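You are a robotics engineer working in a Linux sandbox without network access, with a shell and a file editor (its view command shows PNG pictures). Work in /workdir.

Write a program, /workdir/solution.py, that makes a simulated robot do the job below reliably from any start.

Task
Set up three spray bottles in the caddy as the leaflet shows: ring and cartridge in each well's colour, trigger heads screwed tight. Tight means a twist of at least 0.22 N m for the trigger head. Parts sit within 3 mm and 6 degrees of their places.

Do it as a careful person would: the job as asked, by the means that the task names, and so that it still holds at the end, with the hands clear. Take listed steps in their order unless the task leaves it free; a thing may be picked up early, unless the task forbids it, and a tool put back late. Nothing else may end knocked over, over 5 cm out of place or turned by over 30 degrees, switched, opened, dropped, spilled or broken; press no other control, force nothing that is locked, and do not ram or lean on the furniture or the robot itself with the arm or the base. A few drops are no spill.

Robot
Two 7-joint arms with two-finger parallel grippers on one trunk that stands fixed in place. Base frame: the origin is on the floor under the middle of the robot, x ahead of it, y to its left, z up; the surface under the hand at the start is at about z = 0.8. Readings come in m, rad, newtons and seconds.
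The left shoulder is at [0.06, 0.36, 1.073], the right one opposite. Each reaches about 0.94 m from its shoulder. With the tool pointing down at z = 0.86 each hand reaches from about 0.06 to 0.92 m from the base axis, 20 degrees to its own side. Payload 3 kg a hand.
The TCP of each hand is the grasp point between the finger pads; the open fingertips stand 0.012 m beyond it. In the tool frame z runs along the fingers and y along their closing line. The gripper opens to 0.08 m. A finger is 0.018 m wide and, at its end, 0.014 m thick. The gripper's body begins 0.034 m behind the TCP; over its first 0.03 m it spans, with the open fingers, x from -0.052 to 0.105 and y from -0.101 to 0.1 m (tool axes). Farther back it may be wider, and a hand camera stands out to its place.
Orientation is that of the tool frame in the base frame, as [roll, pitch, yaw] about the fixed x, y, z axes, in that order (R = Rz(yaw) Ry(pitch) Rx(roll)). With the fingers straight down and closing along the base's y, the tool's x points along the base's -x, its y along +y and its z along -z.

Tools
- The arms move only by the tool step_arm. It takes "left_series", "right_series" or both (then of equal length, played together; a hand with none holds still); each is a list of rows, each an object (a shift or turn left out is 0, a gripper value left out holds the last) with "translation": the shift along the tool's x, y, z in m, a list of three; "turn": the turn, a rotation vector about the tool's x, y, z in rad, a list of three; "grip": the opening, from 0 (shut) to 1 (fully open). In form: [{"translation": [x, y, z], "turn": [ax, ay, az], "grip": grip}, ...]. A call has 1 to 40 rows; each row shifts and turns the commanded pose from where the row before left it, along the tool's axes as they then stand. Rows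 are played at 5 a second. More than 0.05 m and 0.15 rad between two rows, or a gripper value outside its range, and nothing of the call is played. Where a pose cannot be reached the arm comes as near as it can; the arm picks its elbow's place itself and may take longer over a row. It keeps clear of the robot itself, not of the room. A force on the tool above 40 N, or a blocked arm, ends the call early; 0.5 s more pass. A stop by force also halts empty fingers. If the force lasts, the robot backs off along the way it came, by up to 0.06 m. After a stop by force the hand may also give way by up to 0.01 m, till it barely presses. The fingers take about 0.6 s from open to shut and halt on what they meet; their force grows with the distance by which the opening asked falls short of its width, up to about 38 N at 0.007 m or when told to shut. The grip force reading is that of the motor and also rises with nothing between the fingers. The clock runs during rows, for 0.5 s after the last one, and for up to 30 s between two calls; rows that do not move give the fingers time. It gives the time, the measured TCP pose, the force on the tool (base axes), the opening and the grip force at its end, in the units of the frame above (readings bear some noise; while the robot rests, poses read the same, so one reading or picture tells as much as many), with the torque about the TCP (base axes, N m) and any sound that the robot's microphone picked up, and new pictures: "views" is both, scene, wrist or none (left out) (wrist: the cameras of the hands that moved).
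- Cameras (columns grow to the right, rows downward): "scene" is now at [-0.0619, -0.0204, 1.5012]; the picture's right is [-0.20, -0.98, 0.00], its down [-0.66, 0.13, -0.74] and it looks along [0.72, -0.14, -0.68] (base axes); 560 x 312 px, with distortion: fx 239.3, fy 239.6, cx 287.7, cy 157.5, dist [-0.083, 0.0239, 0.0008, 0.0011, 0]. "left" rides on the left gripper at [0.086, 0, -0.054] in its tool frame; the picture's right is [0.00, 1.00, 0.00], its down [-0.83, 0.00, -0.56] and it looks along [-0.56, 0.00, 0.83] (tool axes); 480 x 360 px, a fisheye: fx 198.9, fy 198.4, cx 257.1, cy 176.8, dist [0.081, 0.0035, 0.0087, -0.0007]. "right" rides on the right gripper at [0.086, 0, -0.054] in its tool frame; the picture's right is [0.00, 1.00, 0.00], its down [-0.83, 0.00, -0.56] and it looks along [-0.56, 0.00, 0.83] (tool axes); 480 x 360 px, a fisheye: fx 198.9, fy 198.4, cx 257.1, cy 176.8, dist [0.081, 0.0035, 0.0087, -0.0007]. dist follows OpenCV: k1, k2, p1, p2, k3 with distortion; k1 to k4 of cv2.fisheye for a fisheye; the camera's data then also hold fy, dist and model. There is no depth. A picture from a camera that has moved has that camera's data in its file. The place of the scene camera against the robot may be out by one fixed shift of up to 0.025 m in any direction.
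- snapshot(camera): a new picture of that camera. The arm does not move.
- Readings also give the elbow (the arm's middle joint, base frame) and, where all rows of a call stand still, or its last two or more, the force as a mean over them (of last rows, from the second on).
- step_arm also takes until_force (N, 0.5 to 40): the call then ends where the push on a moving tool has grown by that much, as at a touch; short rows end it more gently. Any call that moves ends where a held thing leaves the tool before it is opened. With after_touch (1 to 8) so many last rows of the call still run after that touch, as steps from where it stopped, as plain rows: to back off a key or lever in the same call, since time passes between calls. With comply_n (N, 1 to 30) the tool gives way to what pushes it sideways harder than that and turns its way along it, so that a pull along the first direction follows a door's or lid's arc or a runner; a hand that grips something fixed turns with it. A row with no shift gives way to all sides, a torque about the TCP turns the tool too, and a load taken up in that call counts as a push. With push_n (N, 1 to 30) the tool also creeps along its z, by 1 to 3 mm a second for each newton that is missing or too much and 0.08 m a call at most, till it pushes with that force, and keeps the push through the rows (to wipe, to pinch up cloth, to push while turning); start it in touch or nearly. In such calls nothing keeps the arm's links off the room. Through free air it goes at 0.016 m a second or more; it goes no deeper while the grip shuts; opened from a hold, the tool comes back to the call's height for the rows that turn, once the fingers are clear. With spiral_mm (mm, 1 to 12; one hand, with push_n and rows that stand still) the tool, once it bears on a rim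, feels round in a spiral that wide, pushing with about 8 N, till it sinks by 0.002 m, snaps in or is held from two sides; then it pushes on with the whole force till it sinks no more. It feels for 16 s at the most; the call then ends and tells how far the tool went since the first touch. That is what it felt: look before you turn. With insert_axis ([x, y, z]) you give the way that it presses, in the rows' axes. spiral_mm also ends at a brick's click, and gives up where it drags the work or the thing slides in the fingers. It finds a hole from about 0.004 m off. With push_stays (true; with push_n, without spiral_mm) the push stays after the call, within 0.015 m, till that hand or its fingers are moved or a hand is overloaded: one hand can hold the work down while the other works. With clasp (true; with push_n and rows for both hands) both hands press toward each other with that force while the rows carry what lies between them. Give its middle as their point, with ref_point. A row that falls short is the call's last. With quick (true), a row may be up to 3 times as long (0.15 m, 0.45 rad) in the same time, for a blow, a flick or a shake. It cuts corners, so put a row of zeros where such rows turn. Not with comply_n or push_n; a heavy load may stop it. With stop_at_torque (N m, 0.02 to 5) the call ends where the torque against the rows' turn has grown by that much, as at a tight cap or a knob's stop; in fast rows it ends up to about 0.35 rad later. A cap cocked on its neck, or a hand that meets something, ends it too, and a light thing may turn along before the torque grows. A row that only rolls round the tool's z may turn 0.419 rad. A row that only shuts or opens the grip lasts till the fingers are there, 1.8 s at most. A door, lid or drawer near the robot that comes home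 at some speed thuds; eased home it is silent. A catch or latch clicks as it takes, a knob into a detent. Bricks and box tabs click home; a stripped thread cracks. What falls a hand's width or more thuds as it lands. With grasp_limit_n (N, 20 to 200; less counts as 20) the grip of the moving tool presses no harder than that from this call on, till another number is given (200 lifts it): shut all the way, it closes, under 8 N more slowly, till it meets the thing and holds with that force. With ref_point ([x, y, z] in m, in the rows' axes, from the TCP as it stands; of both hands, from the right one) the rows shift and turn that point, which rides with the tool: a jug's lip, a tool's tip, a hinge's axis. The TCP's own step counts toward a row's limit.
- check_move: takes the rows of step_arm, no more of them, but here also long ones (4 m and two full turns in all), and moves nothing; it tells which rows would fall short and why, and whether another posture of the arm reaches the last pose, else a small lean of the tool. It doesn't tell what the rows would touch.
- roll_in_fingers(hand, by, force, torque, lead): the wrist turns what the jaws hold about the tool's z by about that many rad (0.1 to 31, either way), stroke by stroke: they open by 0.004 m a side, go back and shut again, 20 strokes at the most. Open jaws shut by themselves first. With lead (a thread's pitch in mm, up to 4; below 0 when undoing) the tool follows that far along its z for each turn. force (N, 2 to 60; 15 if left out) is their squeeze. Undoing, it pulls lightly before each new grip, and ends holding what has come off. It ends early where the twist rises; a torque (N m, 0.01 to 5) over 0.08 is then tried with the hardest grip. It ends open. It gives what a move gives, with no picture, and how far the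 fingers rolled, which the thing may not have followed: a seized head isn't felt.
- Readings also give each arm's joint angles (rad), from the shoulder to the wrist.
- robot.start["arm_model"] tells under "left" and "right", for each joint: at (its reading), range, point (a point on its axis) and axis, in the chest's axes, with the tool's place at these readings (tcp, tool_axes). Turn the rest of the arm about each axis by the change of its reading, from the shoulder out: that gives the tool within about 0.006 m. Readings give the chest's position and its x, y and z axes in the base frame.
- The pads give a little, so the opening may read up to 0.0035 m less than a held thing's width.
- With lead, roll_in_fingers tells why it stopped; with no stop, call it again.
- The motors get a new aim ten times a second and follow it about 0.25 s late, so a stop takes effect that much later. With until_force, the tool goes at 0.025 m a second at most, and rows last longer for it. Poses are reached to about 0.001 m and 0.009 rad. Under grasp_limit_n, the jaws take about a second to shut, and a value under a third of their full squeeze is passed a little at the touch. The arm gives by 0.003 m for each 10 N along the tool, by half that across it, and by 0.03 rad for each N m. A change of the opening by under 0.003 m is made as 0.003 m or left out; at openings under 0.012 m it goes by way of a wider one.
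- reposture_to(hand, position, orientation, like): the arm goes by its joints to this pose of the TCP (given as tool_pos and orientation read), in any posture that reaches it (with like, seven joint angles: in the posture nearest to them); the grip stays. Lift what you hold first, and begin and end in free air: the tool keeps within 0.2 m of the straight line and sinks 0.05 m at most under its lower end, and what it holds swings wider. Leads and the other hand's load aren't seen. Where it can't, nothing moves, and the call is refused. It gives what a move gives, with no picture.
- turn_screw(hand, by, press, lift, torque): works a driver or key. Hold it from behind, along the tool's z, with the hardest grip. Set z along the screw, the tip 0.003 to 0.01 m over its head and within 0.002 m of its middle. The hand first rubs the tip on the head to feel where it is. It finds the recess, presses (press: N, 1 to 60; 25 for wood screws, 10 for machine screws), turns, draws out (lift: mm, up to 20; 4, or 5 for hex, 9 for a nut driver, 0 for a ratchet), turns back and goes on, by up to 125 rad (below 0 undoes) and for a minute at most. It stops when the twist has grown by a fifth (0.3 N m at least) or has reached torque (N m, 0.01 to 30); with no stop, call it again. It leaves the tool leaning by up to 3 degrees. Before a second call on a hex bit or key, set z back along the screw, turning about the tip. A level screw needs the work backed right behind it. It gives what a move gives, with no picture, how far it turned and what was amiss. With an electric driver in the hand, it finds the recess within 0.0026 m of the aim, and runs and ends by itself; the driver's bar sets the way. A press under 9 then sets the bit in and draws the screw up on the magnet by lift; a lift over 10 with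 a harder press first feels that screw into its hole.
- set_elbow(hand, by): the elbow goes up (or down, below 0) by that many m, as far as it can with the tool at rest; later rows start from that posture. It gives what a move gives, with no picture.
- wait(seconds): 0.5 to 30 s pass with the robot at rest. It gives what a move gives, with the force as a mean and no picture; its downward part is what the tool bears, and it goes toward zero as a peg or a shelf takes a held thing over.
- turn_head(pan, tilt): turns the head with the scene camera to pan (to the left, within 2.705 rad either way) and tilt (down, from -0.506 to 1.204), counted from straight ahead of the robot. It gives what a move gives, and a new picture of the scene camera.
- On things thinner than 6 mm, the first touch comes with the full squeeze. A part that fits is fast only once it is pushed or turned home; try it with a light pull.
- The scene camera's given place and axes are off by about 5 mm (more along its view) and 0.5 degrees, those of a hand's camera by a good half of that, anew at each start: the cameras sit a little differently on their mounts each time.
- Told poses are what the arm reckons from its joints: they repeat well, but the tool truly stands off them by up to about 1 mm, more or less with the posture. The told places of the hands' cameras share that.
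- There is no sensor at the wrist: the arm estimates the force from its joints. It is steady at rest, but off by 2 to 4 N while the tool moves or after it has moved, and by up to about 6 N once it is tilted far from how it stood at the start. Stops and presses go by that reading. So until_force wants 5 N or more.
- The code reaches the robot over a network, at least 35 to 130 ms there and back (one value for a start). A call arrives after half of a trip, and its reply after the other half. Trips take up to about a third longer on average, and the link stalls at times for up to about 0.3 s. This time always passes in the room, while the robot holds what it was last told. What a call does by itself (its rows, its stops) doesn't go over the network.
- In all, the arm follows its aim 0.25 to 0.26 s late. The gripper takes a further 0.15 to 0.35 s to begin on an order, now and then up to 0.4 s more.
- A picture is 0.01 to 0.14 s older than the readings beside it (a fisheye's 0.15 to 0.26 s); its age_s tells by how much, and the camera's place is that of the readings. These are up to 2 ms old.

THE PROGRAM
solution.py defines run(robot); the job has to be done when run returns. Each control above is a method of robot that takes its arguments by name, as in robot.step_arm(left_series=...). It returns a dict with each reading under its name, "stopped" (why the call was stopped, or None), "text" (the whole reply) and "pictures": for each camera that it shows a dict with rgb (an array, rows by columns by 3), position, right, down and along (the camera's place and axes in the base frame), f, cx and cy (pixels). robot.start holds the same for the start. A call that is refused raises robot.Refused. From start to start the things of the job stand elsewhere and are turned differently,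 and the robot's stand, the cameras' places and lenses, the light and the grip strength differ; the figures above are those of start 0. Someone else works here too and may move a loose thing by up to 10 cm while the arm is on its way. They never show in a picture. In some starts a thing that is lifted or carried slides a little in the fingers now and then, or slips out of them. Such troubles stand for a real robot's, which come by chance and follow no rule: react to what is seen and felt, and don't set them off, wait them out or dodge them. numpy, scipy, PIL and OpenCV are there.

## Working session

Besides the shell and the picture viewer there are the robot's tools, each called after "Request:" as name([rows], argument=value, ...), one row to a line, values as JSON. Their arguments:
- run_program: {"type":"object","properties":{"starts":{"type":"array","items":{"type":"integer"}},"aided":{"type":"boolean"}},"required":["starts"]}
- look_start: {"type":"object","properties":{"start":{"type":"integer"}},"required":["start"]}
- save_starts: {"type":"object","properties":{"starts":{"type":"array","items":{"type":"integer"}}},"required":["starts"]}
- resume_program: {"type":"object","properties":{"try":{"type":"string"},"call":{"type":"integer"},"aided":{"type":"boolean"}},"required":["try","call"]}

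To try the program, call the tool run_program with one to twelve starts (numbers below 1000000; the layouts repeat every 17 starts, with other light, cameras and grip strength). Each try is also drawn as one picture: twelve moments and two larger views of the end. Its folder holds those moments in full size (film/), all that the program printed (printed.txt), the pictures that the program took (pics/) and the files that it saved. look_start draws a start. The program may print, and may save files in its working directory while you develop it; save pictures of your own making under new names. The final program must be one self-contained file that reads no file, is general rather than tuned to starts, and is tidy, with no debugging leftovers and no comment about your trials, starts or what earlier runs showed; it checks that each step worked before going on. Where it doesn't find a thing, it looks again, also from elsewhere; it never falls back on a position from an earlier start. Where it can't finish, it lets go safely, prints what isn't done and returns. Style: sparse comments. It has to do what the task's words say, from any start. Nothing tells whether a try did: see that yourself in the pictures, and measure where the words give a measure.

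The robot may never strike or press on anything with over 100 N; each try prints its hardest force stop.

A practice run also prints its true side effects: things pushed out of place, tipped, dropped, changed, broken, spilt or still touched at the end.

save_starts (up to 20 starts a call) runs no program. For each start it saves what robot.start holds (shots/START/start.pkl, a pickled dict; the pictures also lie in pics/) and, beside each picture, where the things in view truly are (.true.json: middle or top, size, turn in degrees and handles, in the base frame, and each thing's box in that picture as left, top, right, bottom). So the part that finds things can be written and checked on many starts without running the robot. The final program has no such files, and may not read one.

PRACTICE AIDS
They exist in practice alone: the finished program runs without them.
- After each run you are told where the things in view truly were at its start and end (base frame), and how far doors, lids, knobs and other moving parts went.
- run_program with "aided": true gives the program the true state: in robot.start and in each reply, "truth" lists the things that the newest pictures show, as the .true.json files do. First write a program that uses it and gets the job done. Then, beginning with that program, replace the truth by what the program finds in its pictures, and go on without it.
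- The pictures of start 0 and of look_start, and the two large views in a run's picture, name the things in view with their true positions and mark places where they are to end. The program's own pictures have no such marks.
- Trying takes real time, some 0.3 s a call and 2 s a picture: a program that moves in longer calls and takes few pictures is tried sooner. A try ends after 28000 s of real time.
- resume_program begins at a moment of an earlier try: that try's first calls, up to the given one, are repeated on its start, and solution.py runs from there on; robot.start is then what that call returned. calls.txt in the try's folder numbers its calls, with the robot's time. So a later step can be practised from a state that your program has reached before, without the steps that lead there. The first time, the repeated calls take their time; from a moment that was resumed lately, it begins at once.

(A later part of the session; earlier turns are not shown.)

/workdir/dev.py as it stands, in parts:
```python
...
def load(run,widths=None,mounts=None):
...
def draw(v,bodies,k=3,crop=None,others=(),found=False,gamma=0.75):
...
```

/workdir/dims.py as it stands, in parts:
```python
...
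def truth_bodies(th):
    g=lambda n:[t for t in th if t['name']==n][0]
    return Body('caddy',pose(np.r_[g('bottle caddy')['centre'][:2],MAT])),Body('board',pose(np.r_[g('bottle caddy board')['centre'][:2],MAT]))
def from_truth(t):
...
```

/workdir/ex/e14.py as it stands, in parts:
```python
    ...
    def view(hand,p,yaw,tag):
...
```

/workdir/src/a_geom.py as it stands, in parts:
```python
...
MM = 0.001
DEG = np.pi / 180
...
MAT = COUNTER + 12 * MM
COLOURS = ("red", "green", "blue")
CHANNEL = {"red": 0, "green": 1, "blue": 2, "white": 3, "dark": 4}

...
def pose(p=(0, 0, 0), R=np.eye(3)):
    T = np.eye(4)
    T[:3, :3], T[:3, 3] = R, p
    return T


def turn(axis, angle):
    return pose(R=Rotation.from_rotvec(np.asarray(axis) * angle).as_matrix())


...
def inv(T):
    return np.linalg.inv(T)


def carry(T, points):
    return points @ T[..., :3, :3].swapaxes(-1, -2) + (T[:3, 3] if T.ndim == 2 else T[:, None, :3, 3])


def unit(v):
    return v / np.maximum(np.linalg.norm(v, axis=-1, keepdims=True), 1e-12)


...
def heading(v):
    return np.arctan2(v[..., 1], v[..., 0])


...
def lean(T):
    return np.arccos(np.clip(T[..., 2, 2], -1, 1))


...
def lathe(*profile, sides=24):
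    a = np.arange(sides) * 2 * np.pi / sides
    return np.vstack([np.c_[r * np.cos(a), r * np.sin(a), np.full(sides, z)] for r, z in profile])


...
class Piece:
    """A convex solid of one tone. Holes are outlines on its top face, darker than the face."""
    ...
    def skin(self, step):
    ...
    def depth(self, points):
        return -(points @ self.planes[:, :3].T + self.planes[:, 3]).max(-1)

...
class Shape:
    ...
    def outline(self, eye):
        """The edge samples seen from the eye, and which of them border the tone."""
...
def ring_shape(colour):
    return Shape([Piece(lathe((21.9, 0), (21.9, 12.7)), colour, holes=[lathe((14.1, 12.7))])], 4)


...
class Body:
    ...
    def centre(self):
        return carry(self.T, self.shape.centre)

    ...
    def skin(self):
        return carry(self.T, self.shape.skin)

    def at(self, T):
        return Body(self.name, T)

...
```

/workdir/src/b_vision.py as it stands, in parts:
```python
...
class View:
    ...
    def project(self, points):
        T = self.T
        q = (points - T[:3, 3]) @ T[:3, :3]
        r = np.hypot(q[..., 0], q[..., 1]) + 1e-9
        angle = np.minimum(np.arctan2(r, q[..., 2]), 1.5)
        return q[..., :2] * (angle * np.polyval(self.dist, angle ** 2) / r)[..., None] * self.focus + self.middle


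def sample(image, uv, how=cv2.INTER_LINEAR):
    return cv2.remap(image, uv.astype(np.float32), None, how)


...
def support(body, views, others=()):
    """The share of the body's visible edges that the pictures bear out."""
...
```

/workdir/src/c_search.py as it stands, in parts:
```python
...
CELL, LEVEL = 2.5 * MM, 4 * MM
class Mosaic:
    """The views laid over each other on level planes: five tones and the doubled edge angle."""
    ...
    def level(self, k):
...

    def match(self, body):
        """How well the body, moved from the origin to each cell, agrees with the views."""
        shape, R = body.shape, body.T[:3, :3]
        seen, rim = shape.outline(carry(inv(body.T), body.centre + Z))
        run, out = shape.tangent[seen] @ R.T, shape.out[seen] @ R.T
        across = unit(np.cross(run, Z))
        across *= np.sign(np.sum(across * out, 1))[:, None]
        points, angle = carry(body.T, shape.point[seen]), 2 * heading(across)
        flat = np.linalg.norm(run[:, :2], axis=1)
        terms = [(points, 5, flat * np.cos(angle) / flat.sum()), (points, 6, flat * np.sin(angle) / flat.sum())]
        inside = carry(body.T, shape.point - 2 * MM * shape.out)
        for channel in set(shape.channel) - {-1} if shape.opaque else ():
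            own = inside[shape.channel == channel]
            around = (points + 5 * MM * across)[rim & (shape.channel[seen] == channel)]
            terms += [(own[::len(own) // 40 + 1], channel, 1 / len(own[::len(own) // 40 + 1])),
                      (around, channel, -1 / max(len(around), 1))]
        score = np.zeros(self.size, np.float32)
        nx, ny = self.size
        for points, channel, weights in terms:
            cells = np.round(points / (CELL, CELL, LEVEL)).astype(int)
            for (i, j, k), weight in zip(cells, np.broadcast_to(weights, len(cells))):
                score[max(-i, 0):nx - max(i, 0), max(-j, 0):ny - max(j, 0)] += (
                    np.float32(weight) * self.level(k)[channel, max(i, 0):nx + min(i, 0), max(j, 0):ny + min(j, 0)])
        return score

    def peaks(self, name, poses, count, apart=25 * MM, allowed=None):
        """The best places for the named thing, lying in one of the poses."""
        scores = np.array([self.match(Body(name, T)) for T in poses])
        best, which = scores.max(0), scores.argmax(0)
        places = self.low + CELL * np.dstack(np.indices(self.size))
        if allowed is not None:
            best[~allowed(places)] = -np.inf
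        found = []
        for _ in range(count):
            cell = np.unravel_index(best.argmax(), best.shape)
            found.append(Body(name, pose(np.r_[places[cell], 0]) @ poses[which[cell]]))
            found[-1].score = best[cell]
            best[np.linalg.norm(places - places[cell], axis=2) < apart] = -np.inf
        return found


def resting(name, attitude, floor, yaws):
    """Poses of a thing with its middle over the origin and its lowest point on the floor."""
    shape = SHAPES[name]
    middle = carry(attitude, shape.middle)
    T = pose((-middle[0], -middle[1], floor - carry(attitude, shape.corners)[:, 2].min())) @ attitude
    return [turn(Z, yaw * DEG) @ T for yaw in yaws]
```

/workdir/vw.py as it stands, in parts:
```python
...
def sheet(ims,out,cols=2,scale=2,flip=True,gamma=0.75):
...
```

View /workdir/v/a.png

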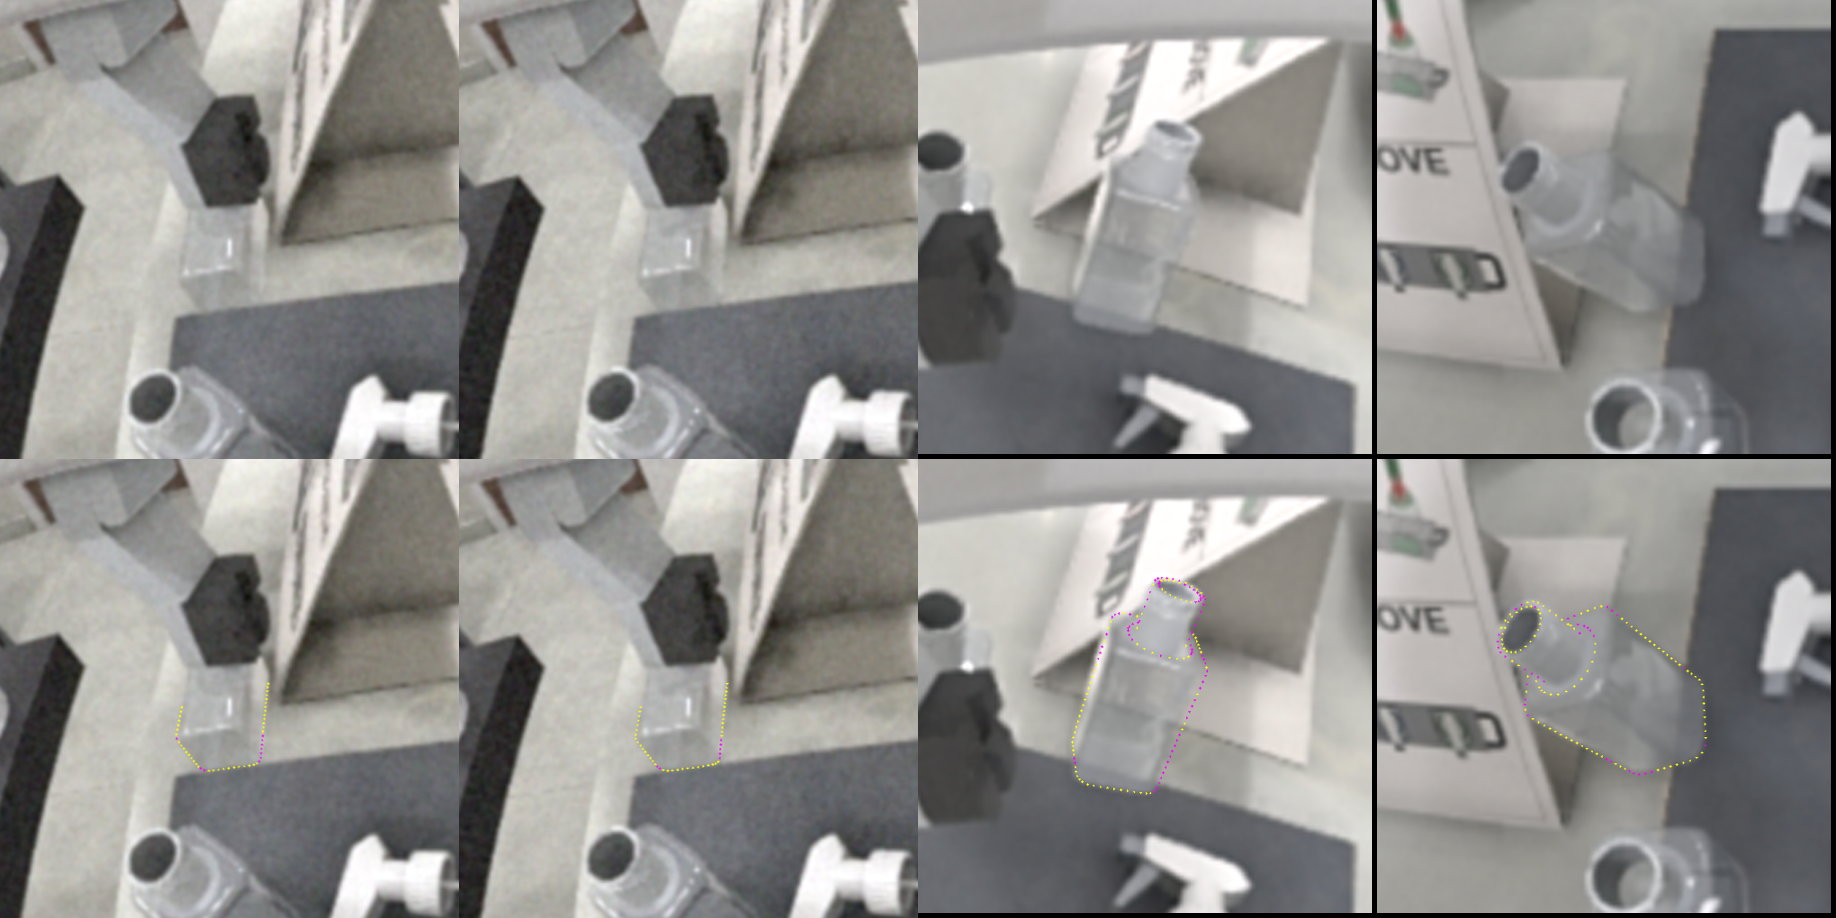

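```bash
cd /workdir; python - <<'E'
s=open('src/c_search.py').read()
a=s.index('    def match'); b=s.index('    def peaks')
s=s[:a]+'''    def gather(self, points, channel, weights):
        """The weighted sum of a channel over the points, moved from the origin to each cell."""
        cells, index = np.unique(np.round(points / (CELL, CELL, LEVEL)).astype(int), axis=0, return_inverse=True)
        total = np.zeros(self.size, np.float32)
        nx, ny = self.size
        for (i, j, k), weight in zip(cells, np.bincount(index.ravel(), weights).astype(np.float32)):
            total[max(-i, 0):nx - max(i, 0), max(-j, 0):ny - max(j, 0)] += (
                weight * self.level(k)[channel, max(i, 0):nx + min(i, 0), max(j, 0):ny + min(j, 0)])
        return total

    def mean(self, points, channel):
        points = points[::len(points) // 30 + 1]
        return self.gather(points, channel, np.ones(len(points)) / len(points)) if len(points) else 0.0

    def match(self, body):
        shape, R = body.shape, body.T[:3, :3]
        bulk = np.linalg.norm(shape.point - shape.middle, axis=1) < (65 * MM if body.kind == "head" else 1)
        seen, rim = shape.outline(carry(inv(body.T), body.centre + Z))
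        seen, rim = seen[bulk[seen]], rim[bulk[seen]]
        run = shape.tangent[seen] @ R.T
        across = unit(np.cross(run, Z))
        across *= np.sign(np.sum(across * (shape.out[seen] @ R.T), 1))[:, None]
        points, angle = carry(body.T, shape.point[seen]), 2 * heading(across)
        flat = np.linalg.norm(run[:, :2], axis=1)
        flat /= flat.sum()
        score = self.gather(points, 5, flat * np.cos(angle)) + self.gather(points, 6, flat * np.sin(angle))
        inside = carry(body.T, shape.point - 2 * MM * shape.out)
        for channel in sorted(set(shape.channel) - {-1}, reverse=True) if shape.opaque else ():
            own = self.mean(inside[bulk & (shape.channel == channel)], channel)
            score += own - self.mean((points + 5 * MM * across)[rim & (shape.channel[seen] == channel)], channel)
            if channel < len(COLOURS):
                score *= np.minimum(4 * own, 1)
        return score

'''+s[b:]
s+='''

def rests(name, usual):
    """Groups of poses in which a part may lie."""
    kind, upright = name.split()[-1], np.eye(4)

    def tipped(angle, floor, step, spins=(0,)):
        return [T for spin in spins
                for T in resting(name, turn(Y, angle * DEG) @ turn(Z, spin * DEG), floor, range(0, 360, step))]

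    if kind == "ring":
        return [resting(name, upright, MAT, [0])] if usual else [resting(name, upright, COUNTER, [0])
                                                                  + tipped(28, COUNTER, 45)]
    if kind == "cartridge":
        return [resting(name, upright, MAT, [0])] if usual else [tipped(86, COUNTER, 20) + tipped(86, MAT, 20)]
    if kind == "bottle":
        return [resting(name, upright, MAT, range(0, 90, 15))] if usual else [
            tipped(20, COUNTER, 30), tipped(90, COUNTER, 12), tipped(90, MAT, 12)]
    sides = (-90, 90)
    return [tipped(101, MAT, 12, sides)] if usual else [tipped(89, COUNTER, 12, sides),
                                                        tipped(114, MAT, 12, sides) + tipped(101, MAT, 12, sides)]


def nearest_views(body, views, count=5):
    def worth(view):
        uv = view.project(carry(body.T, body.shape.point[::7]))
        return sample(view.valid, uv[:, None]).mean() / np.linalg.norm(body.centre - view.T[:3, 3]) ** 2

    return sorted((view for view in views if worth(view) > 1), key=worth, reverse=True)[:count]


def overlap(a, b):
    if np.linalg.norm(a.centre - b.centre) > a.shape.radius + b.shape.radius:
        return False
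    points = carry(inv(b.T) @ a.T, np.array([piece.centre for piece in a.shape.pieces]))
    return any((piece.depth(points) > 0).any() for piece in b.shape.pieces)
'''
open('src/c_search.py','w').write(s)
E
cat > t6.py <<'E'
from dims import *
def tb(th): return [(from_truth(t)[0],t) for t in th if any(k in t['name'] for k in ('square bottle','trigger head','code ring','cartridge'))]
for s in map(int,sys.argv[1:]):
    V,M,th=load(s); c,b=truth_bodies(th); t0=time.time()
    fit([c,b],V,FLAT,COARSE,mounts=list(M.values()))
    B=b.T[:3,3]
    m=Mosaic(V,B-(.26,.5,0),B+(.26,.56,0))
    ok=lambda p:(abs(p[...,0]-B[0])<.2)&(abs(p[...,1]-B[1]-.02)<.47)
    o=f'-- {s}\n'
    for name in [k for k in SHAPES if k not in('caddy','board','leaflet')]:
        tr=[(x,t) for x,t in tb(th) if x.name==name]; res={}; false=[]
        for usual in (True,False):
          for r in rests(name,usual):
            for p in m.peaks(name,r,5 if ' ' not in name else 2,allowed=ok):
                if overlap(p,c): continue
                sc=p.score; U=nearest_views(p,V)
                fit([p],U,FREE,others=[c,b]); su=support(p,U,[c,b])
                d,k=min((np.linalg.norm((p.centre-x.centre)),k) for k,(x,t) in enumerate(tr))
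                if d<.006 and abs(lean(p.T)/DEG-tr[k][1]['tilt'])<8: res.setdefault(k,[]).append((round(su,2),round(float(sc),2),round(d*1000,1),round(lean(p.T)/DEG-tr[k][1]['tilt'])))
                elif d>.04: false.append((round(su,2),round(float(sc),2)))
        o+=name[:1]+name.split()[-1][:1].upper()+' '+' '.join('%.2f/%.2f d%.1f t%d'%max(res[k]) if k in res else 'MISS' for k in range(len(tr)))+' F'+str(tuple(map(float,max(false))) if false else '')+' | '
    print(o,round(time.time()-t0,1),flush=True)
E
(OMP_NUM_THREADS=1 python t6.py 1 14 9 12 0 2 3 5 > /tmp/a.txt &  OMP_NUM_THREADS=1 python t6.py 6 7 8 10 11 13 15 16 > /tmp/b.txt; wait); cat /tmp/a.txt /tmp/b.txt
```

```text
-- 1
bB 0.60/0.37 d1.6 t1 0.64/0.51 d1.7 t1 0.57/0.54 d1.3 t0 F(0.25, 0.37) | hH 0.66/0.79 d2.2 t1 0.81/0.94 d2.2 t0 0.76/0.75 d2.4 t1 F(0.26, 0.44) | rR 0.64/1.40 d2.8 t0 F | rC 0.68/1.04 d2.4 t1 F(0.4, 0.7) | gR MISS F(0.13, 0.16) | gC 0.70/1.41 d2.2 t0 F(0.41, 0.53) | bR 0.63/1.12 d2.0 t0 F(0.21, 0.27) | bC 0.72/1.24 d2.6 t1 F(0.28, 0.9) |  43.4
-- 14
bB 0.61/0.53 d1.6 t0 MISS 0.57/0.58 d1.1 t0 F(0.37, 0.31) | hH 0.77/0.40 d2.6 t1 0.69/0.84 d2.9 t1 0.72/0.76 d2.6 t0 F(0.23, 0.36) | rR 0.67/1.52 d2.5 t1 F(0.12, 0.19) | rC 0.68/1.51 d2.1 t0 F(0.27, 0.62) | gR 0.67/1.25 d2.5 t0 F(0.1, 0.14) | gC 0.75/1.35 d1.9 t0 F(0.32, 0.53) | bR 0.61/1.34 d2.3 t2 F(0.19, 0.37) | bC 0.71/1.50 d1.9 t1 F(0.29, 0.56) |  43.2
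-- 9
bB 0.59/0.59 d1.2 t0 0.49/0.44 d4.1 t1 0.61/0.55 d1.2 t1 F(0.24, 0.33) | hH 0.68/0.55 d2.6 t1 0.79/0.37 d2.9 t0 0.72/0.55 d2.8 t1 F(0.28, 0.33) | rR 0.57/1.24 d2.1 t2 F(0.11, 0.15) | rC 0.78/1.41 d3.0 t2 F(0.28, 0.68) | gR MISS F | gC 0.69/1.23 d3.3 t1 F(0.23, 0.72) | bR 0.59/1.10 d2.6 t2 F(0.23, 0.28) | bC 0.71/1.30 d2.6 t0 F(0.3, 0.48) |  42.1
-- 12
bB 0.49/0.50 d3.5 t3 0.52/0.53 d4.0 t4 0.56/0.50 d2.7 t0 F(0.3, 0.37) | hH MISS 0.69/0.85 d1.9 t0 0.73/0.75 d3.4 t0 F(0.25, 0.44) | rR 0.63/1.19 d3.2 t6 F(0.12, 0.24) | rC 0.74/1.39 d2.9 t1 F(0.28, 0.83) | gR 0.75/1.34 d3.7 t2 F(0.14, 0.22) | gC 0.70/1.19 d4.7 t2 F(0.31, 0.52) | bR MISS F(0.22, 0.17) | bC 0.67/1.38 d3.0 t0 F(0.27, 0.55) |  44.1
-- 0
bB 0.48/0.47 d0.9 t1 0.56/0.53 d0.9 t1 0.48/0.46 d1.4 t1 F(0.24, 0.32) | hH 0.66/0.55 d2.5 t2 0.78/0.84 d2.8 t1 0.78/0.91 d2.7 t1 F(0.22, 0.37) | rR 0.57/1.07 d2.0 t0 F(0.13, 0.23) | rC 0.70/1.70 d2.1 t0 F(0.38, 0.7) | gR MISS F | gC 0.68/0.77 d1.0 t1 F(0.33, 0.38) | bR MISS F | bC 0.65/1.48 d2.3 t0 F(0.34, 0.39) |  36.4
-- 2
bB 0.46/0.48 d2.8 t3 0.53/0.42 d2.0 t1 0.59/0.63 d1.4 t1 F(0.24, 0.3) | hH 0.79/0.87 d3.3 t1 0.74/0.67 d3.0 t1 0.70/0.63 d2.5 t1 F(0.19, 0.43) | rR 0.67/1.38 d3.1 t3 F | rC 0.67/1.48 d2.3 t1 F(0.25, 0.69) | gR 0.66/1.15 d2.1 t4 F(0.1, 0.09) | gC 0.72/1.26 d2.0 t0 F(0.32, 0.57) | bR MISS F | bC 0.66/1.15 d2.8 t1 F(0.29, 0.58) |  29.7
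-- 3
bB 0.67/0.43 d0.5 t1 0.58/0.47 d2.4 t1 0.66/0.62 d2.1 t1 F(0.24, 0.3) | hH 0.71/0.72 d3.7 t1 0.73/0.56 d2.4 t1 MISS F(0.26, 0.29) | rR 0.53/1.09 d2.0 t2 F(0.1, 0.21) | rC 0.78/1.43 d2.0 t1 F(0.34, 0.64) | gR MISS F(0.13, 0.11) | gC 0.70/1.51 d1.4 t0 F(0.3, 0.49) | bR 0.66/0.82 d0.8 t2 F(0.17, 0.18) | bC 0.70/1.40 d1.7 t2 F(0.27, 0.65) |  30.4
-- 5
bB 0.66/0.57 d0.9 t1 0.62/0.52 d0.9 t1 0.62/0.57 d1.3 t1 F(0.26, 0.35) | hH 0.84/0.54 d2.3 t0 0.80/0.88 d1.8 t1 0.79/0.79 d3.2 t1 F(0.24, 0.42) | rR 0.68/1.47 d2.5 t0 F(0.22, 0.23) | rC 0.66/1.21 d3.1 t1 F(0.26, 0.59) | gR 0.61/1.14 d2.7 t1 F | gC 0.77/1.30 d1.2 t0 F(0.37, 0.66) | bR 0.67/1.11 d1.8 t2 F(0.14, 0.2) | bC 0.77/1.29 d2.9 t1 F(0.25, 0.79) |  30.5
-- 6
bB 0.58/0.48 d0.8 t0 0.64/0.53 d1.9 t1 0.54/0.48 d3.6 t2 F(0.24, 0.36) | hH 0.76/0.90 d1.5 t1 0.76/0.39 d1.9 t1 0.74/0.56 d2.1 t0 F(0.24, 0.47) | rR 0.61/1.19 d2.4 t5 F(0.18, 0.29) | rC 0.69/1.48 d2.6 t1 F(0.25, 0.68) | gR 0.60/0.64 d2.3 t2 F(0.15, 0.21) | gC 0.70/1.12 d3.0 t0 F(0.27, 0.58) | bR 0.69/1.36 d2.5 t1 F | bC 0.69/1.07 d2.9 t1 F(0.29, 0.55) |  44.1
-- 7
bB 0.43/0.49 d4.2 t4 0.52/0.47 d1.4 t1 0.53/0.48 d1.5 t0 F(0.33, 0.27) | hH 0.57/0.83 d1.5 t1 0.82/0.77 d3.0 t1 0.72/0.44 d3.2 t1 F(0.22, 0.46) | rR 0.57/1.07 d2.1 t2 F(0.16, 0.21) | rC 0.77/1.36 d2.4 t1 F(0.29, 0.78) | gR MISS F(0.32, 0.36) | gC MISS F(0.24, 0.66) | bR 0.66/1.22 d2.3 t2 F(0.17, 0.15) | bC 0.64/1.48 d2.3 t0 F(0.33, 0.59) |  41.6
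-- 8
bB 0.58/0.51 d0.9 t1 0.55/0.55 d0.9 t1 0.60/0.51 d1.4 t1 F(0.28, 0.36) | hH 0.76/0.63 d2.3 t1 0.74/0.87 d2.8 t0 0.72/0.89 d3.7 t1 F(0.28, 0.41) | rR 0.66/1.53 d2.9 t1 F | rC 0.73/1.38 d3.3 t1 F(0.34, 0.7) | gR 0.71/1.34 d3.2 t5 F | gC 0.78/1.33 d3.5 t1 F(0.28, 0.56) | bR 0.63/1.27 d2.6 t2 F(0.34, 0.35) | bC MISS F(0.27, 0.61) |  42.7
-- 10
bB 0.59/0.51 d1.5 t1 0.51/0.43 d1.5 t2 0.56/0.55 d1.6 t0 F(0.26, 0.37) | hH 0.70/0.86 d3.0 t0 0.68/0.59 d0.8 t0 0.72/0.87 d3.1 t0 F(0.2, 0.46) | rR 0.61/1.44 d3.7 t1 F(0.12, 0.36) | rC 0.70/1.25 d3.2 t1 F(0.19, 0.61) | gR 0.54/1.12 d4.5 t7 F(0.32, 0.26) | gC MISS F(0.27, 0.75) | bR 0.63/1.15 d3.0 t5 F(0.16, 0.28) | bC 0.71/1.55 d2.4 t1 F(0.26, 0.61) |  42.9
-- 11
bB 0.61/0.54 d0.8 t0 0.53/0.49 d1.0 t1 0.62/0.57 d1.4 t1 F(0.3, 0.26) | hH 0.72/0.82 d2.3 t1 0.77/0.95 d2.4 t1 0.75/0.72 d2.8 t1 F(0.24, 0.45) | rR 0.62/0.58 d1.5 t2 F | rC 0.67/1.29 d1.4 t1 F(0.28, 0.67) | gR MISS F(0.31, 0.27) | gC MISS F(0.28, 0.58) | bR 0.63/1.27 d2.0 t3 F(0.18, 0.24) | bC 0.72/1.35 d2.9 t1 F(0.24, 0.82) |  36.7
-- 13
bB 0.51/0.49 d2.4 t0 0.59/0.48 d1.9 t1 0.60/0.62 d2.4 t1 F(0.24, 0.33) | hH 0.67/0.88 d1.0 t0 0.73/0.63 d1.7 t0 0.68/0.78 d2.8 t1 F(0.25, 0.45) | rR 0.58/1.42 d2.4 t0 F(0.11, 0.18) | rC 0.73/1.48 d2.6 t1 F(0.22, 0.53) | gR MISS F(0.18, 0.24) | gC 0.68/1.19 d2.9 t1 F(0.29, 0.58) | bR 0.69/1.25 d1.3 t7 F(0.14, 0.17) | bC 0.72/1.20 d2.4 t1 F(0.39, 0.54) |  29.8
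-- 15
bB 0.72/0.54 d0.7 t1 0.67/0.60 d0.8 t1 0.68/0.60 d0.6 t0 F(0.25, 0.33) | hH 0.83/0.88 d2.3 t1 MISS 0.79/0.45 d2.9 t1 F(0.19, 0.42) | rR 0.66/1.44 d3.4 t1 F(0.09, 0.27) | rC 0.75/1.54 d1.6 t0 F(0.25, 0.96) | gR MISS F(0.12, 0.12) | gC 0.78/1.00 d2.7 t1 F(0.26, 0.58) | bR 0.68/1.26 d2.9 t4 F | bC 0.73/1.39 d2.2 t0 F(0.28, 0.59) |  30.0
-- 16
bB 0.59/0.58 d0.5 t1 0.57/0.49 d2.5 t0 0.55/0.59 d2.2 t1 F(0.33, 0.3) | hH 0.80/0.83 d2.6 t1 0.70/0.88 d2.9 t1 0.81/0.89 d2.4 t1 F(0.26, 0.38) | rR 0.63/0.96 d1.8 t2 F(0.09, 0.15) | rC 0.69/1.48 d1.5 t0 F(0.25, 0.81) | gR MISS F(0.13, 0.17) | gC 0.66/1.31 d1.6 t0 F(0.4, 0.55) | bR MISS F | bC 0.66/1.26 d1.7 t0 F(0.31, 0.45) |  32.4
```

```bash
cd /workdir; python - <<'E'
from dims import *
V,M,th=load('004_start14'); c,b=truth_bodies(th)
fit([c,b],V[:25],FLAT,COARSE,mounts=list(M.values()))
ims=[];im2=[]
for i in (14,15,16):
    v=V[i]; R=[from_truth(t)[0] for t in th if 'ring' in t['name']]; x=min(R,key=lambda x:np.linalg.norm(v.project(x.centre)-v.middle))
    fit([x],V[14:17],FLAT); r=np.linalg.norm(x.centre-v.T[:3,3]); rad=6/r
    ims.append(draw(v,[],230/rad,(x.centre,rad),gamma=.55)); im2.append(draw(v,[x],230/rad,(x.centre,rad),gamma=.55))
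V,M,th=load(8); c,b=truth_bodies(th)
fit([c,b],V,FLAT,COARSE,mounts=list(M.values()))
t=[t for t in th if 'blue refill' in t['name']][0]; print(t); x=from_truth(t)[0]; v=nearest_views(x,V)[0]
ims.append(draw(v,[],10,(x.centre,23))); im2.append(draw(v,[x],10,(x.centre,23)))
sheet(ims+im2,'v/a.png',4,1,gamma=1)
E
```

```text
Traceback (most recent call last):
  File "<stdin>", line 6, in <module>
  File "/workdir/dims.py", line 41, in from_truth
    out.append(Body(name,pose(t['centre'])@R@pose(-SHAPES[name].centre)))
                                                   ~~~~~~^^^^^^
KeyError: 'measuring jug'
```

View /workdir/v/a.png

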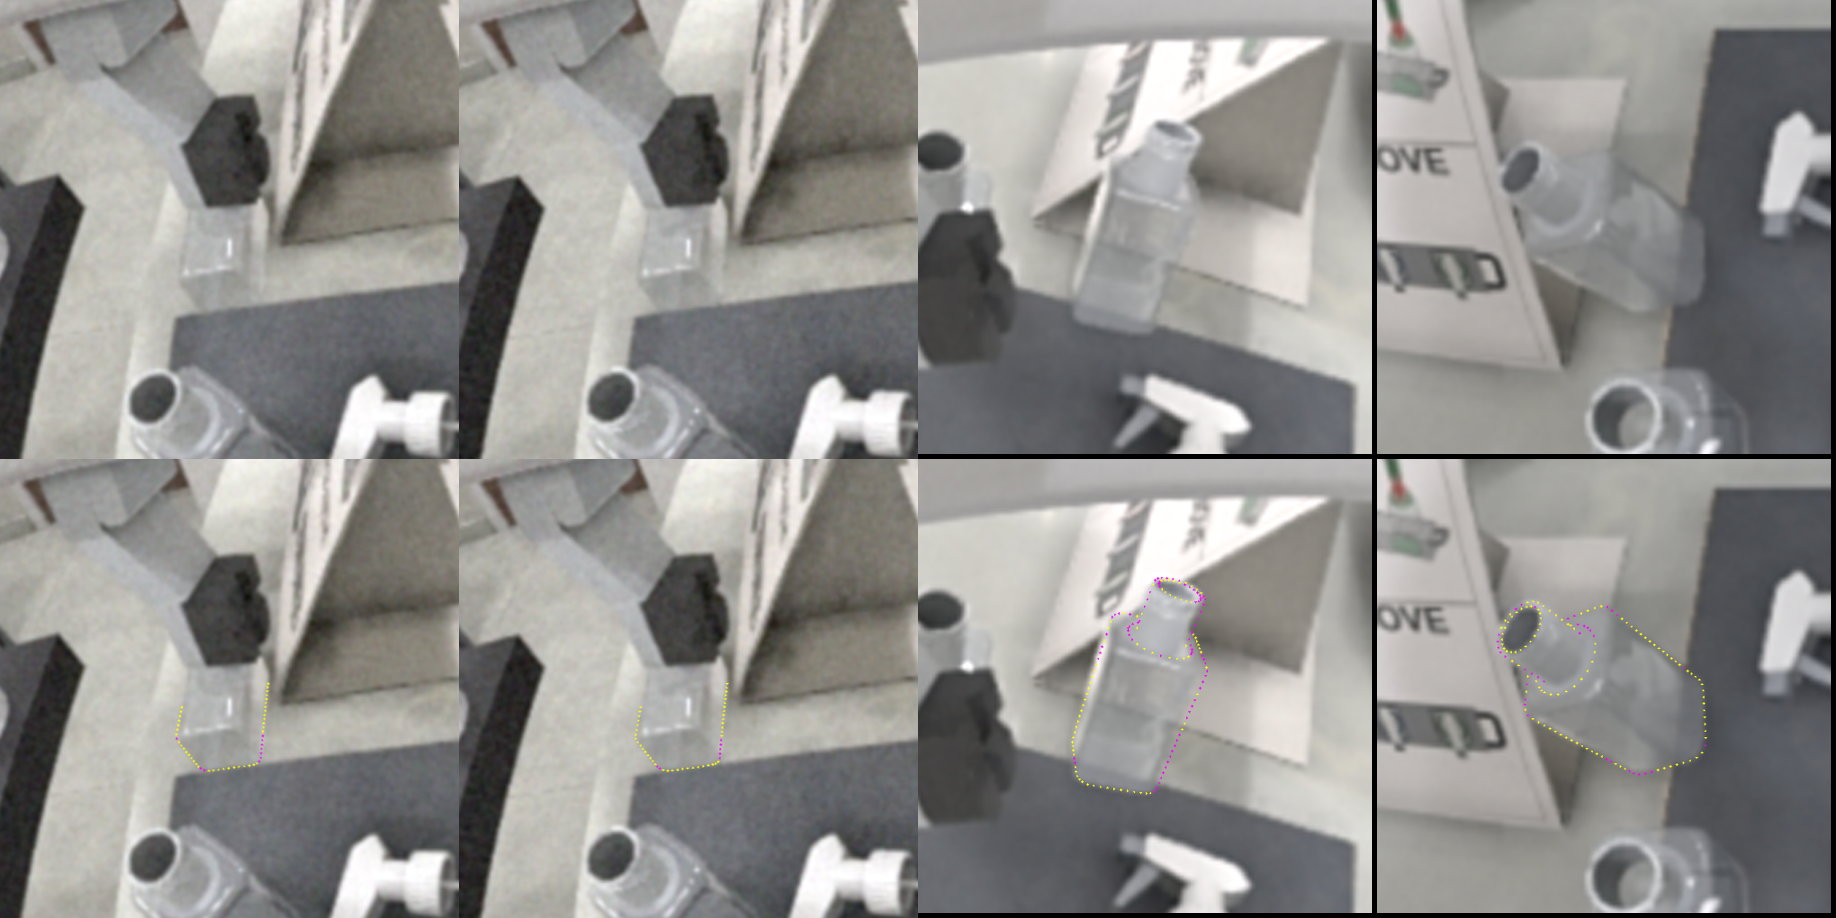

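```bash
cd /workdir; cat > t7.py <<'E'
from dims import *
V,M,th=load('004_start14'); c,b=truth_bodies(th)
fit([c,b],V[:25],FLAT,COARSE,mounts=list(M.values()))
ims=[];im2=[]
for i in (14,15,16):
    v=V[i]; R=[from_truth(t)[0] for t in th if 'code ring' in t['name']]; x=min(R,key=lambda x:np.linalg.norm(v.project(x.centre)-v.middle))
    fit([x],V[14:17],FLAT); r=np.linalg.norm(x.centre-v.T[:3,3]); rad=6/r
    ims.append(draw(v,[],180/rad,(x.centre,rad),gamma=.55)); im2.append(draw(v,[x],180/rad,(x.centre,rad),gamma=.55))
V,M,th=load(8); c,b=truth_bodies(th)
fit([c,b],V,FLAT,COARSE,mounts=list(M.values()))
t=[t for t in th if 'blue refill' in t['name']][0]; print(t); x=from_truth(t)[0]; v=nearest_views(x,V)[0]
ims.append(draw(v,[],8,(x.centre,22.5))); im2.append(draw(v,[x],8,(x.centre,22.5)))
sheet(ims+im2,'v/a.png',4,1,gamma=1)
E
python t7.py
```

```text
{'name': 'blue refill cartridge', 'centre': [0.66, -0.548, 0.812], 'size': [0.027, 0.027, 0.049], 'yaw': -178.0, 'tilt': 86, 'foot_top_z': [0.795, 0.83]}
```

View /workdir/v/a.png

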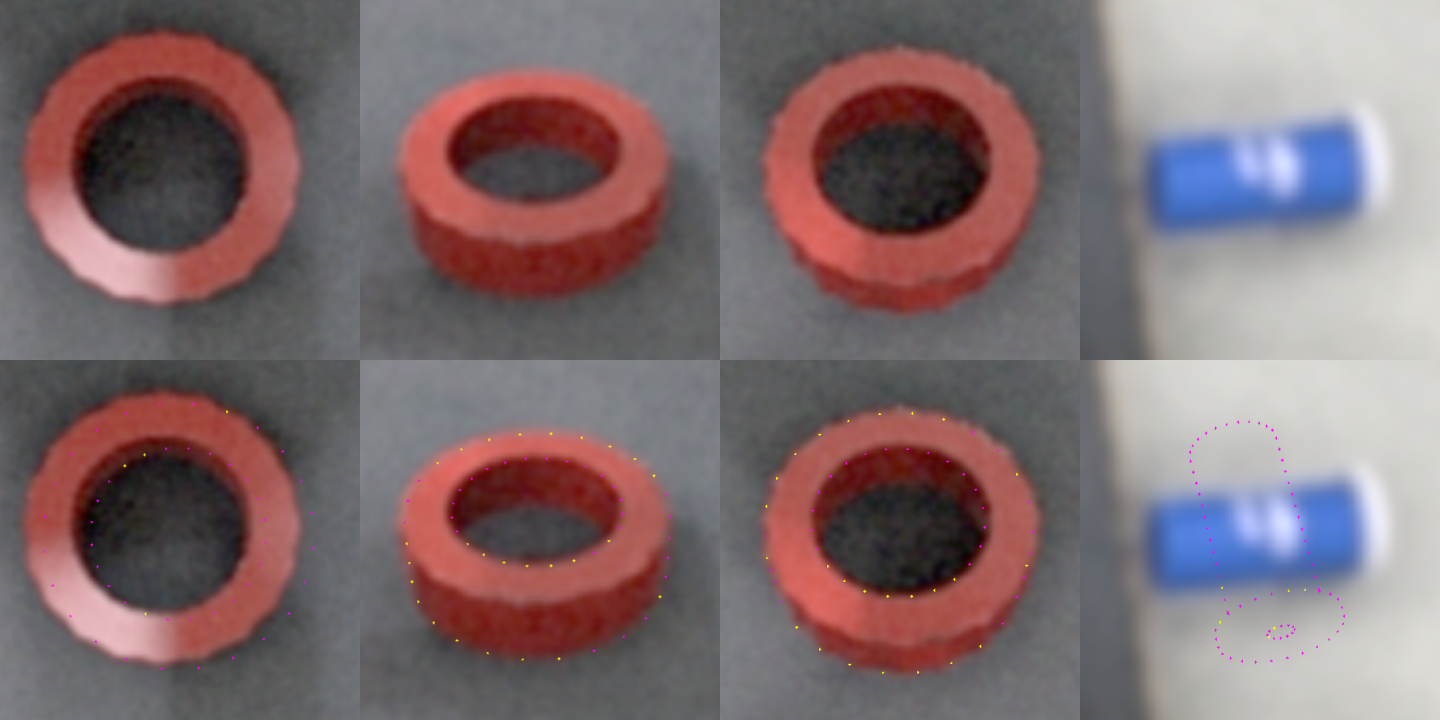

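```bash
cd /workdir; python - <<'E'
s=open('src/a_geom.py').read()
s=s.replace('''    return Shape([Piece(lathe((21.9, 0), (21.9, 12.7)), colour, holes=[lathe((14.1, 12.7))])], 4)
''','''    wall = lathe((14.5, 0), (21.9, 0), (14.5, 12.5), (21.9, 12.5)).reshape(4, 24, 3)
    return Shape([Piece(wall[:, [k - 2, k - 1, k]].reshape(-1, 3), colour, creases=True) for k in range(0, 24, 2)], 3.5)
''')
open('src/a_geom.py','w').write(s)
s=open('src/c_search.py').read()
a=s.index('    def peaks'); b=s.index('def resting')
s=s[:a]+'''    def peaks(self, name, poses, count, allowed=None):
        """The best matches of the named thing, lying in one of the poses."""
        scores = np.array([self.match(Body(name, T)) for T in poses])
        attitudes = np.array([np.r_[T[:3, 2], T[2, :3]] for T in poses])
        places = self.low + CELL * np.dstack(np.indices(self.size))
        if allowed is not None:
            scores[:, ~allowed(places)] = -np.inf
        found = []
        for _ in range(count):
            k, i, j = np.unravel_index(scores.argmax(), scores.shape)
            found.append(Body(name, pose(np.r_[places[i, j], 0]) @ poses[k]))
            alike = np.linalg.norm(attitudes - attitudes[k], axis=1) < 0.6
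            scores[alike, max(i - 8, 0):i + 9, max(j - 8, 0):j + 9] = -np.inf
        return found


'''+s[b:]
a=s.index('def overlap')
s=s[:a]+'''def overlap(a, b):
    if np.linalg.norm(a.centre - b.centre) > a.shape.radius + b.shape.radius:
        return False
    points = carry(inv(b.T) @ a.T, np.array([piece.centre for piece in a.shape.pieces] + [a.shape.middle]))
    return any((piece.depth(points) > 0).any() for piece in b.shape.pieces)


def settle(body, views, others, reaches=COARSE):
    """Fits a loose part freely, and then flat on the mat if the pictures allow that."""
    body.views = nearest_views(body, views)
    fit([body], body.views, FREE, reaches, others)
    body.score = support(body, body.views, others)
    if lean(body.T) < 14 * DEG and abs(body.T[2, 3] - MAT) < 6 * MM:
        flat = body.at(pose(np.r_[body.centre[:2], MAT]) @ turn(Z, heading(body.T[:3, 0])))
        fit([flat], body.views, FLAT, FINE, others)
        score = support(flat, body.views, others)
        if score > body.score - 0.05:
            body.T, body.score = flat.T, score


def search(names, views, known, board):
    """Finds as many of the named parts as it can on and around the board."""
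    def allowed(places):
        local = (places - board.T[:2, 3]) @ board.T[:2, :2]
        free = (abs(local[..., 0]) < 0.21) & (abs(local[..., 1]) < 0.54)
        for body in known + found:
            if body.kind in PARTS:
                free &= np.linalg.norm(places - carry(body.T, body.shape.middle)[:2], axis=2) > 22 * MM
        return free

    def clashes(body):
        return any(overlap(body, other) or other.kind in PARTS and overlap(other, body) for other in known + found)

    mosaic = Mosaic(views, board.T[:3, 3] - (0.27, 0.6, 0), board.T[:3, 3] + (0.27, 0.6, 0))
    missing, found, candidates = list(names), [], []
    for usual, enough in ((True, 0.55), (False, 0.44)):
        for name in sorted(set(missing)):
            for poses in rests(name, usual):
                for body in mosaic.peaks(name, poses, missing.count(name) + (2 if usual else 5), allowed):
                    if not clashes(body):
                        settle(body, views, known + found)
                        candidates.append(body)
        for body in sorted(candidates, key=lambda body: -body.score):
            if body.score > enough and body.name in missing and not clashes(body):
                found.append(body)
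                missing.remove(body.name)
    return found
'''
open('src/c_search.py','w').write(s)
s=open('src/a_geom.py').read()
s=s.replace('CHANNEL = {','PARTS = ("bottle", "ring", "cartridge", "head")\nCHANNEL = {')
open('src/a_geom.py','w').write(s)
E
cat > t6.py <<'E'
from dims import *
def tb(th): return [(from_truth(t)[0],t) for t in th if any(k in t['name'] for k in ('square bottle','trigger head','code ring','cartridge'))]
for s in map(int,sys.argv[1:]):
    V,M,th=load(s); c,b=truth_bodies(th); t0=time.time()
    fit([c,b],V,FLAT,COARSE,mounts=list(M.values()))
    T=tb(th); F=search([x.name for x,t in T],V,[c,b],b); o=f'{s}:'
    for x,t in T:
        L=[f for f in F if f.name==x.name and np.linalg.norm(f.centre-x.centre)<.03]
        n=x.name[:1]+x.kind[:1].upper()
        if not L: o+=f' {n} MISS'; continue
        f=L[0]; F.remove(f); d=(f.centre-x.centre)*1000; dt=lean(f.T)/DEG-t['tilt']
        o+=f' {f.score:.2f}'+(f'[{n} {np.round(d).astype(int)} t{dt:.0f}]' if np.linalg.norm(d)>3.5 or abs(dt)>3 else '')
    print(o,'FALSE',[(f.name,round(f.score,2)) for f in F],round(time.time()-t0),flush=True)
E
cat > both.sh <<'E'
export OMP_NUM_THREADS=1 OPENBLAS_NUM_THREADS=1
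(python $1 1 14 9 12 0 2 3 5 > /tmp/a.txt 2>&1 &  python $1 6 7 8 10 11 13 15 16 > /tmp/b.txt 2>&1; wait); cat /tmp/a.txt /tmp/b.txt
E
sh both.sh t6.py
```

```text
1: 0.60 0.82 0.67 0.64 0.78 0.71 0.55 0.84 0.69 0.66 0.81 0.76 FALSE [] 27
14: 0.59 0.80 0.67 0.51 0.77 0.69 0.54 0.78 0.74 0.69[hH [1 1 5] t1] 0.69 0.72 FALSE [] 29
9: 0.58 0.70 0.74 0.47 0.64 0.69 0.56 0.81 0.68 0.68 0.79 0.72 FALSE [] 34
12: 0.46 0.67[rR [-3 -1  3] t2] 0.70 0.54 0.79 0.65 0.54 0.81 0.70[gC [-3  0  3] t2] hH MISS 0.69 0.73 FALSE [] 47
0: 0.46 0.71 0.69 0.55 0.79 0.64 0.45 0.72 0.66 0.66 0.78 0.78 FALSE [] 30
2: 0.49 0.69 0.67 0.50 0.77 0.63 0.58 0.76 0.69 0.79 0.74 0.69 FALSE [] 34
3: 0.67 0.69 0.76 0.55 0.72 0.70 0.63 0.78 0.69 0.71[hH [-1 -1  3] t1] 0.73 hH MISS FALSE [] 43
5: 0.63 0.79 0.62 0.60 0.79 0.74 0.59 0.55[gR [-1  1 -2] t-19] 0.76 0.83 0.80 0.79 FALSE [] 25
6: 0.57 0.70 0.66 0.64 0.72 0.65 0.58 0.72 0.67 0.76 0.77 0.73 FALSE [] 30
7: bB MISS 0.66 0.75 0.51 0.74 0.63 0.53 0.72 0.62[gC [ 3  2 -2] t29] 0.57 0.82 0.75 FALSE [] 50
8: 0.57 0.74 0.73 0.52 0.77 0.66[bC [-2  0  4] t-4] 0.57 0.74[gR [-1  0  3] t2] 0.78 0.75 0.74 0.72[hH [0 1 3] t1] FALSE [] 38
10: 0.56 0.72 0.70 0.53 0.68 0.67 0.52 0.71[gR [-1  0  3] t3] 0.64 0.70 0.68 0.72 FALSE [] 38
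11: 0.61 0.70 0.66 0.50 0.72 0.68 0.60 0.65 0.69 0.72 0.77 0.75 FALSE [] 38
13: 0.51 0.70 0.73 0.55 0.63 0.72 0.58 0.72 0.68 0.67 0.73 0.68 FALSE [] 33
15: 0.69 0.79 0.73 0.66 0.79 0.73 0.67 0.74 0.76 0.83 hH MISS 0.79 FALSE [] 38
16: 0.59 0.78 0.67 0.56 0.83 0.66 0.54 0.86 0.66 0.80 0.70 0.81 FALSE [] 31
```

```bash
cd /workdir; cat > t7.py <<'E'
from dims import *
ims=[];im2=[]
for s,tl in ((12,118),(3,111),(15,109)):
    V,M,th=load(s); c,b=truth_bodies(th)
    fit([c,b],V,FLAT,COARSE,mounts=list(M.values()))
    t=[t for t in th if t['name']=='trigger head' and t['tilt']==tl][0]; L=[]
    for yaw in range(0,360,15):
      for sp in (-90,90):
        x=Body('head',pose(t['centre'])@turn(Z,yaw*DEG)@turn(Y,tl*DEG)@turn(Z,sp*DEG)@pose(-SHAPES['head'].centre)); x.views=nearest_views(x,V); x.score=support(x,x.views,[c,b]); L.append(x)
    L=sorted(L,key=lambda x:-x.score)[:10]
    for x in L: settle(x,V,[c,b])
    x=max(L,key=lambda x:x.score); print(t,x.score,x.centre-t['centre'],x.T[2],x.skin[:,2].min(),len(x.views))
    v=x.views[0]; ims.append(draw(v,[],3,(x.centre,60))); im2.append(draw(v,[x],3,(x.centre,60)))
V,M,th=load('004_start14'); c,b=truth_bodies(th)
fit([c,b],V[:25],FLAT,COARSE,mounts=list(M.values()))
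for i in (7,8):
    v=V[i]; R=[from_truth(t)[0] for t in th if 'square bottle' in t['name']]; x=min(R,key=lambda x:np.linalg.norm(v.project(x.centre)-v.middle))
    fit([x],V[7:11],FLAT); r=np.linalg.norm(x.centre-v.T[:3,3]); rad=14/r
    ims.append(draw(v,[],180/rad,(x.centre,rad),gamma=.7)); im2.append(draw(v,[x],180/rad,(x.centre,rad),gamma=.7))
sheet(ims+im2,'v/a.png',5,1,gamma=1)
E
python t7.py
```

```text
{'name': 'trigger head', 'centre': [0.771, -0.181, 0.844], 'size': [0.036, 0.076, 0.156], 'yaw': -42.0, 'tilt': 118, 'foot_top_z': [0.791, 0.897]} 0.7952955726411478 [-0.0023 -0.0004  0.0034] [ 0.017   0.8808 -0.4732  0.8838] 0.801965254909786 5
{'name': 'trigger head', 'centre': [0.815, -0.422, 0.836], 'size': [0.036, 0.076, 0.156], 'yaw': 9.0, 'tilt': 111, 'foot_top_z': [0.791, 0.881]} 0.7738810820815875 [-0.0004  0.0008  0.0024] [ 0.0196  0.9293 -0.3688  0.8667] 0.8003141077011966 5
{'name': 'trigger head', 'centre': [0.817, -0.253, 0.833], 'size': [0.036, 0.076, 0.156], 'yaw': 34.0, 'tilt': 109, 'foot_top_z': [0.791, 0.876]} 0.7817148653310383 [-0.0008 -0.0007  0.0023] [ 0.0239  0.9435 -0.3305  0.8606] 0.7998803738676447 5
```

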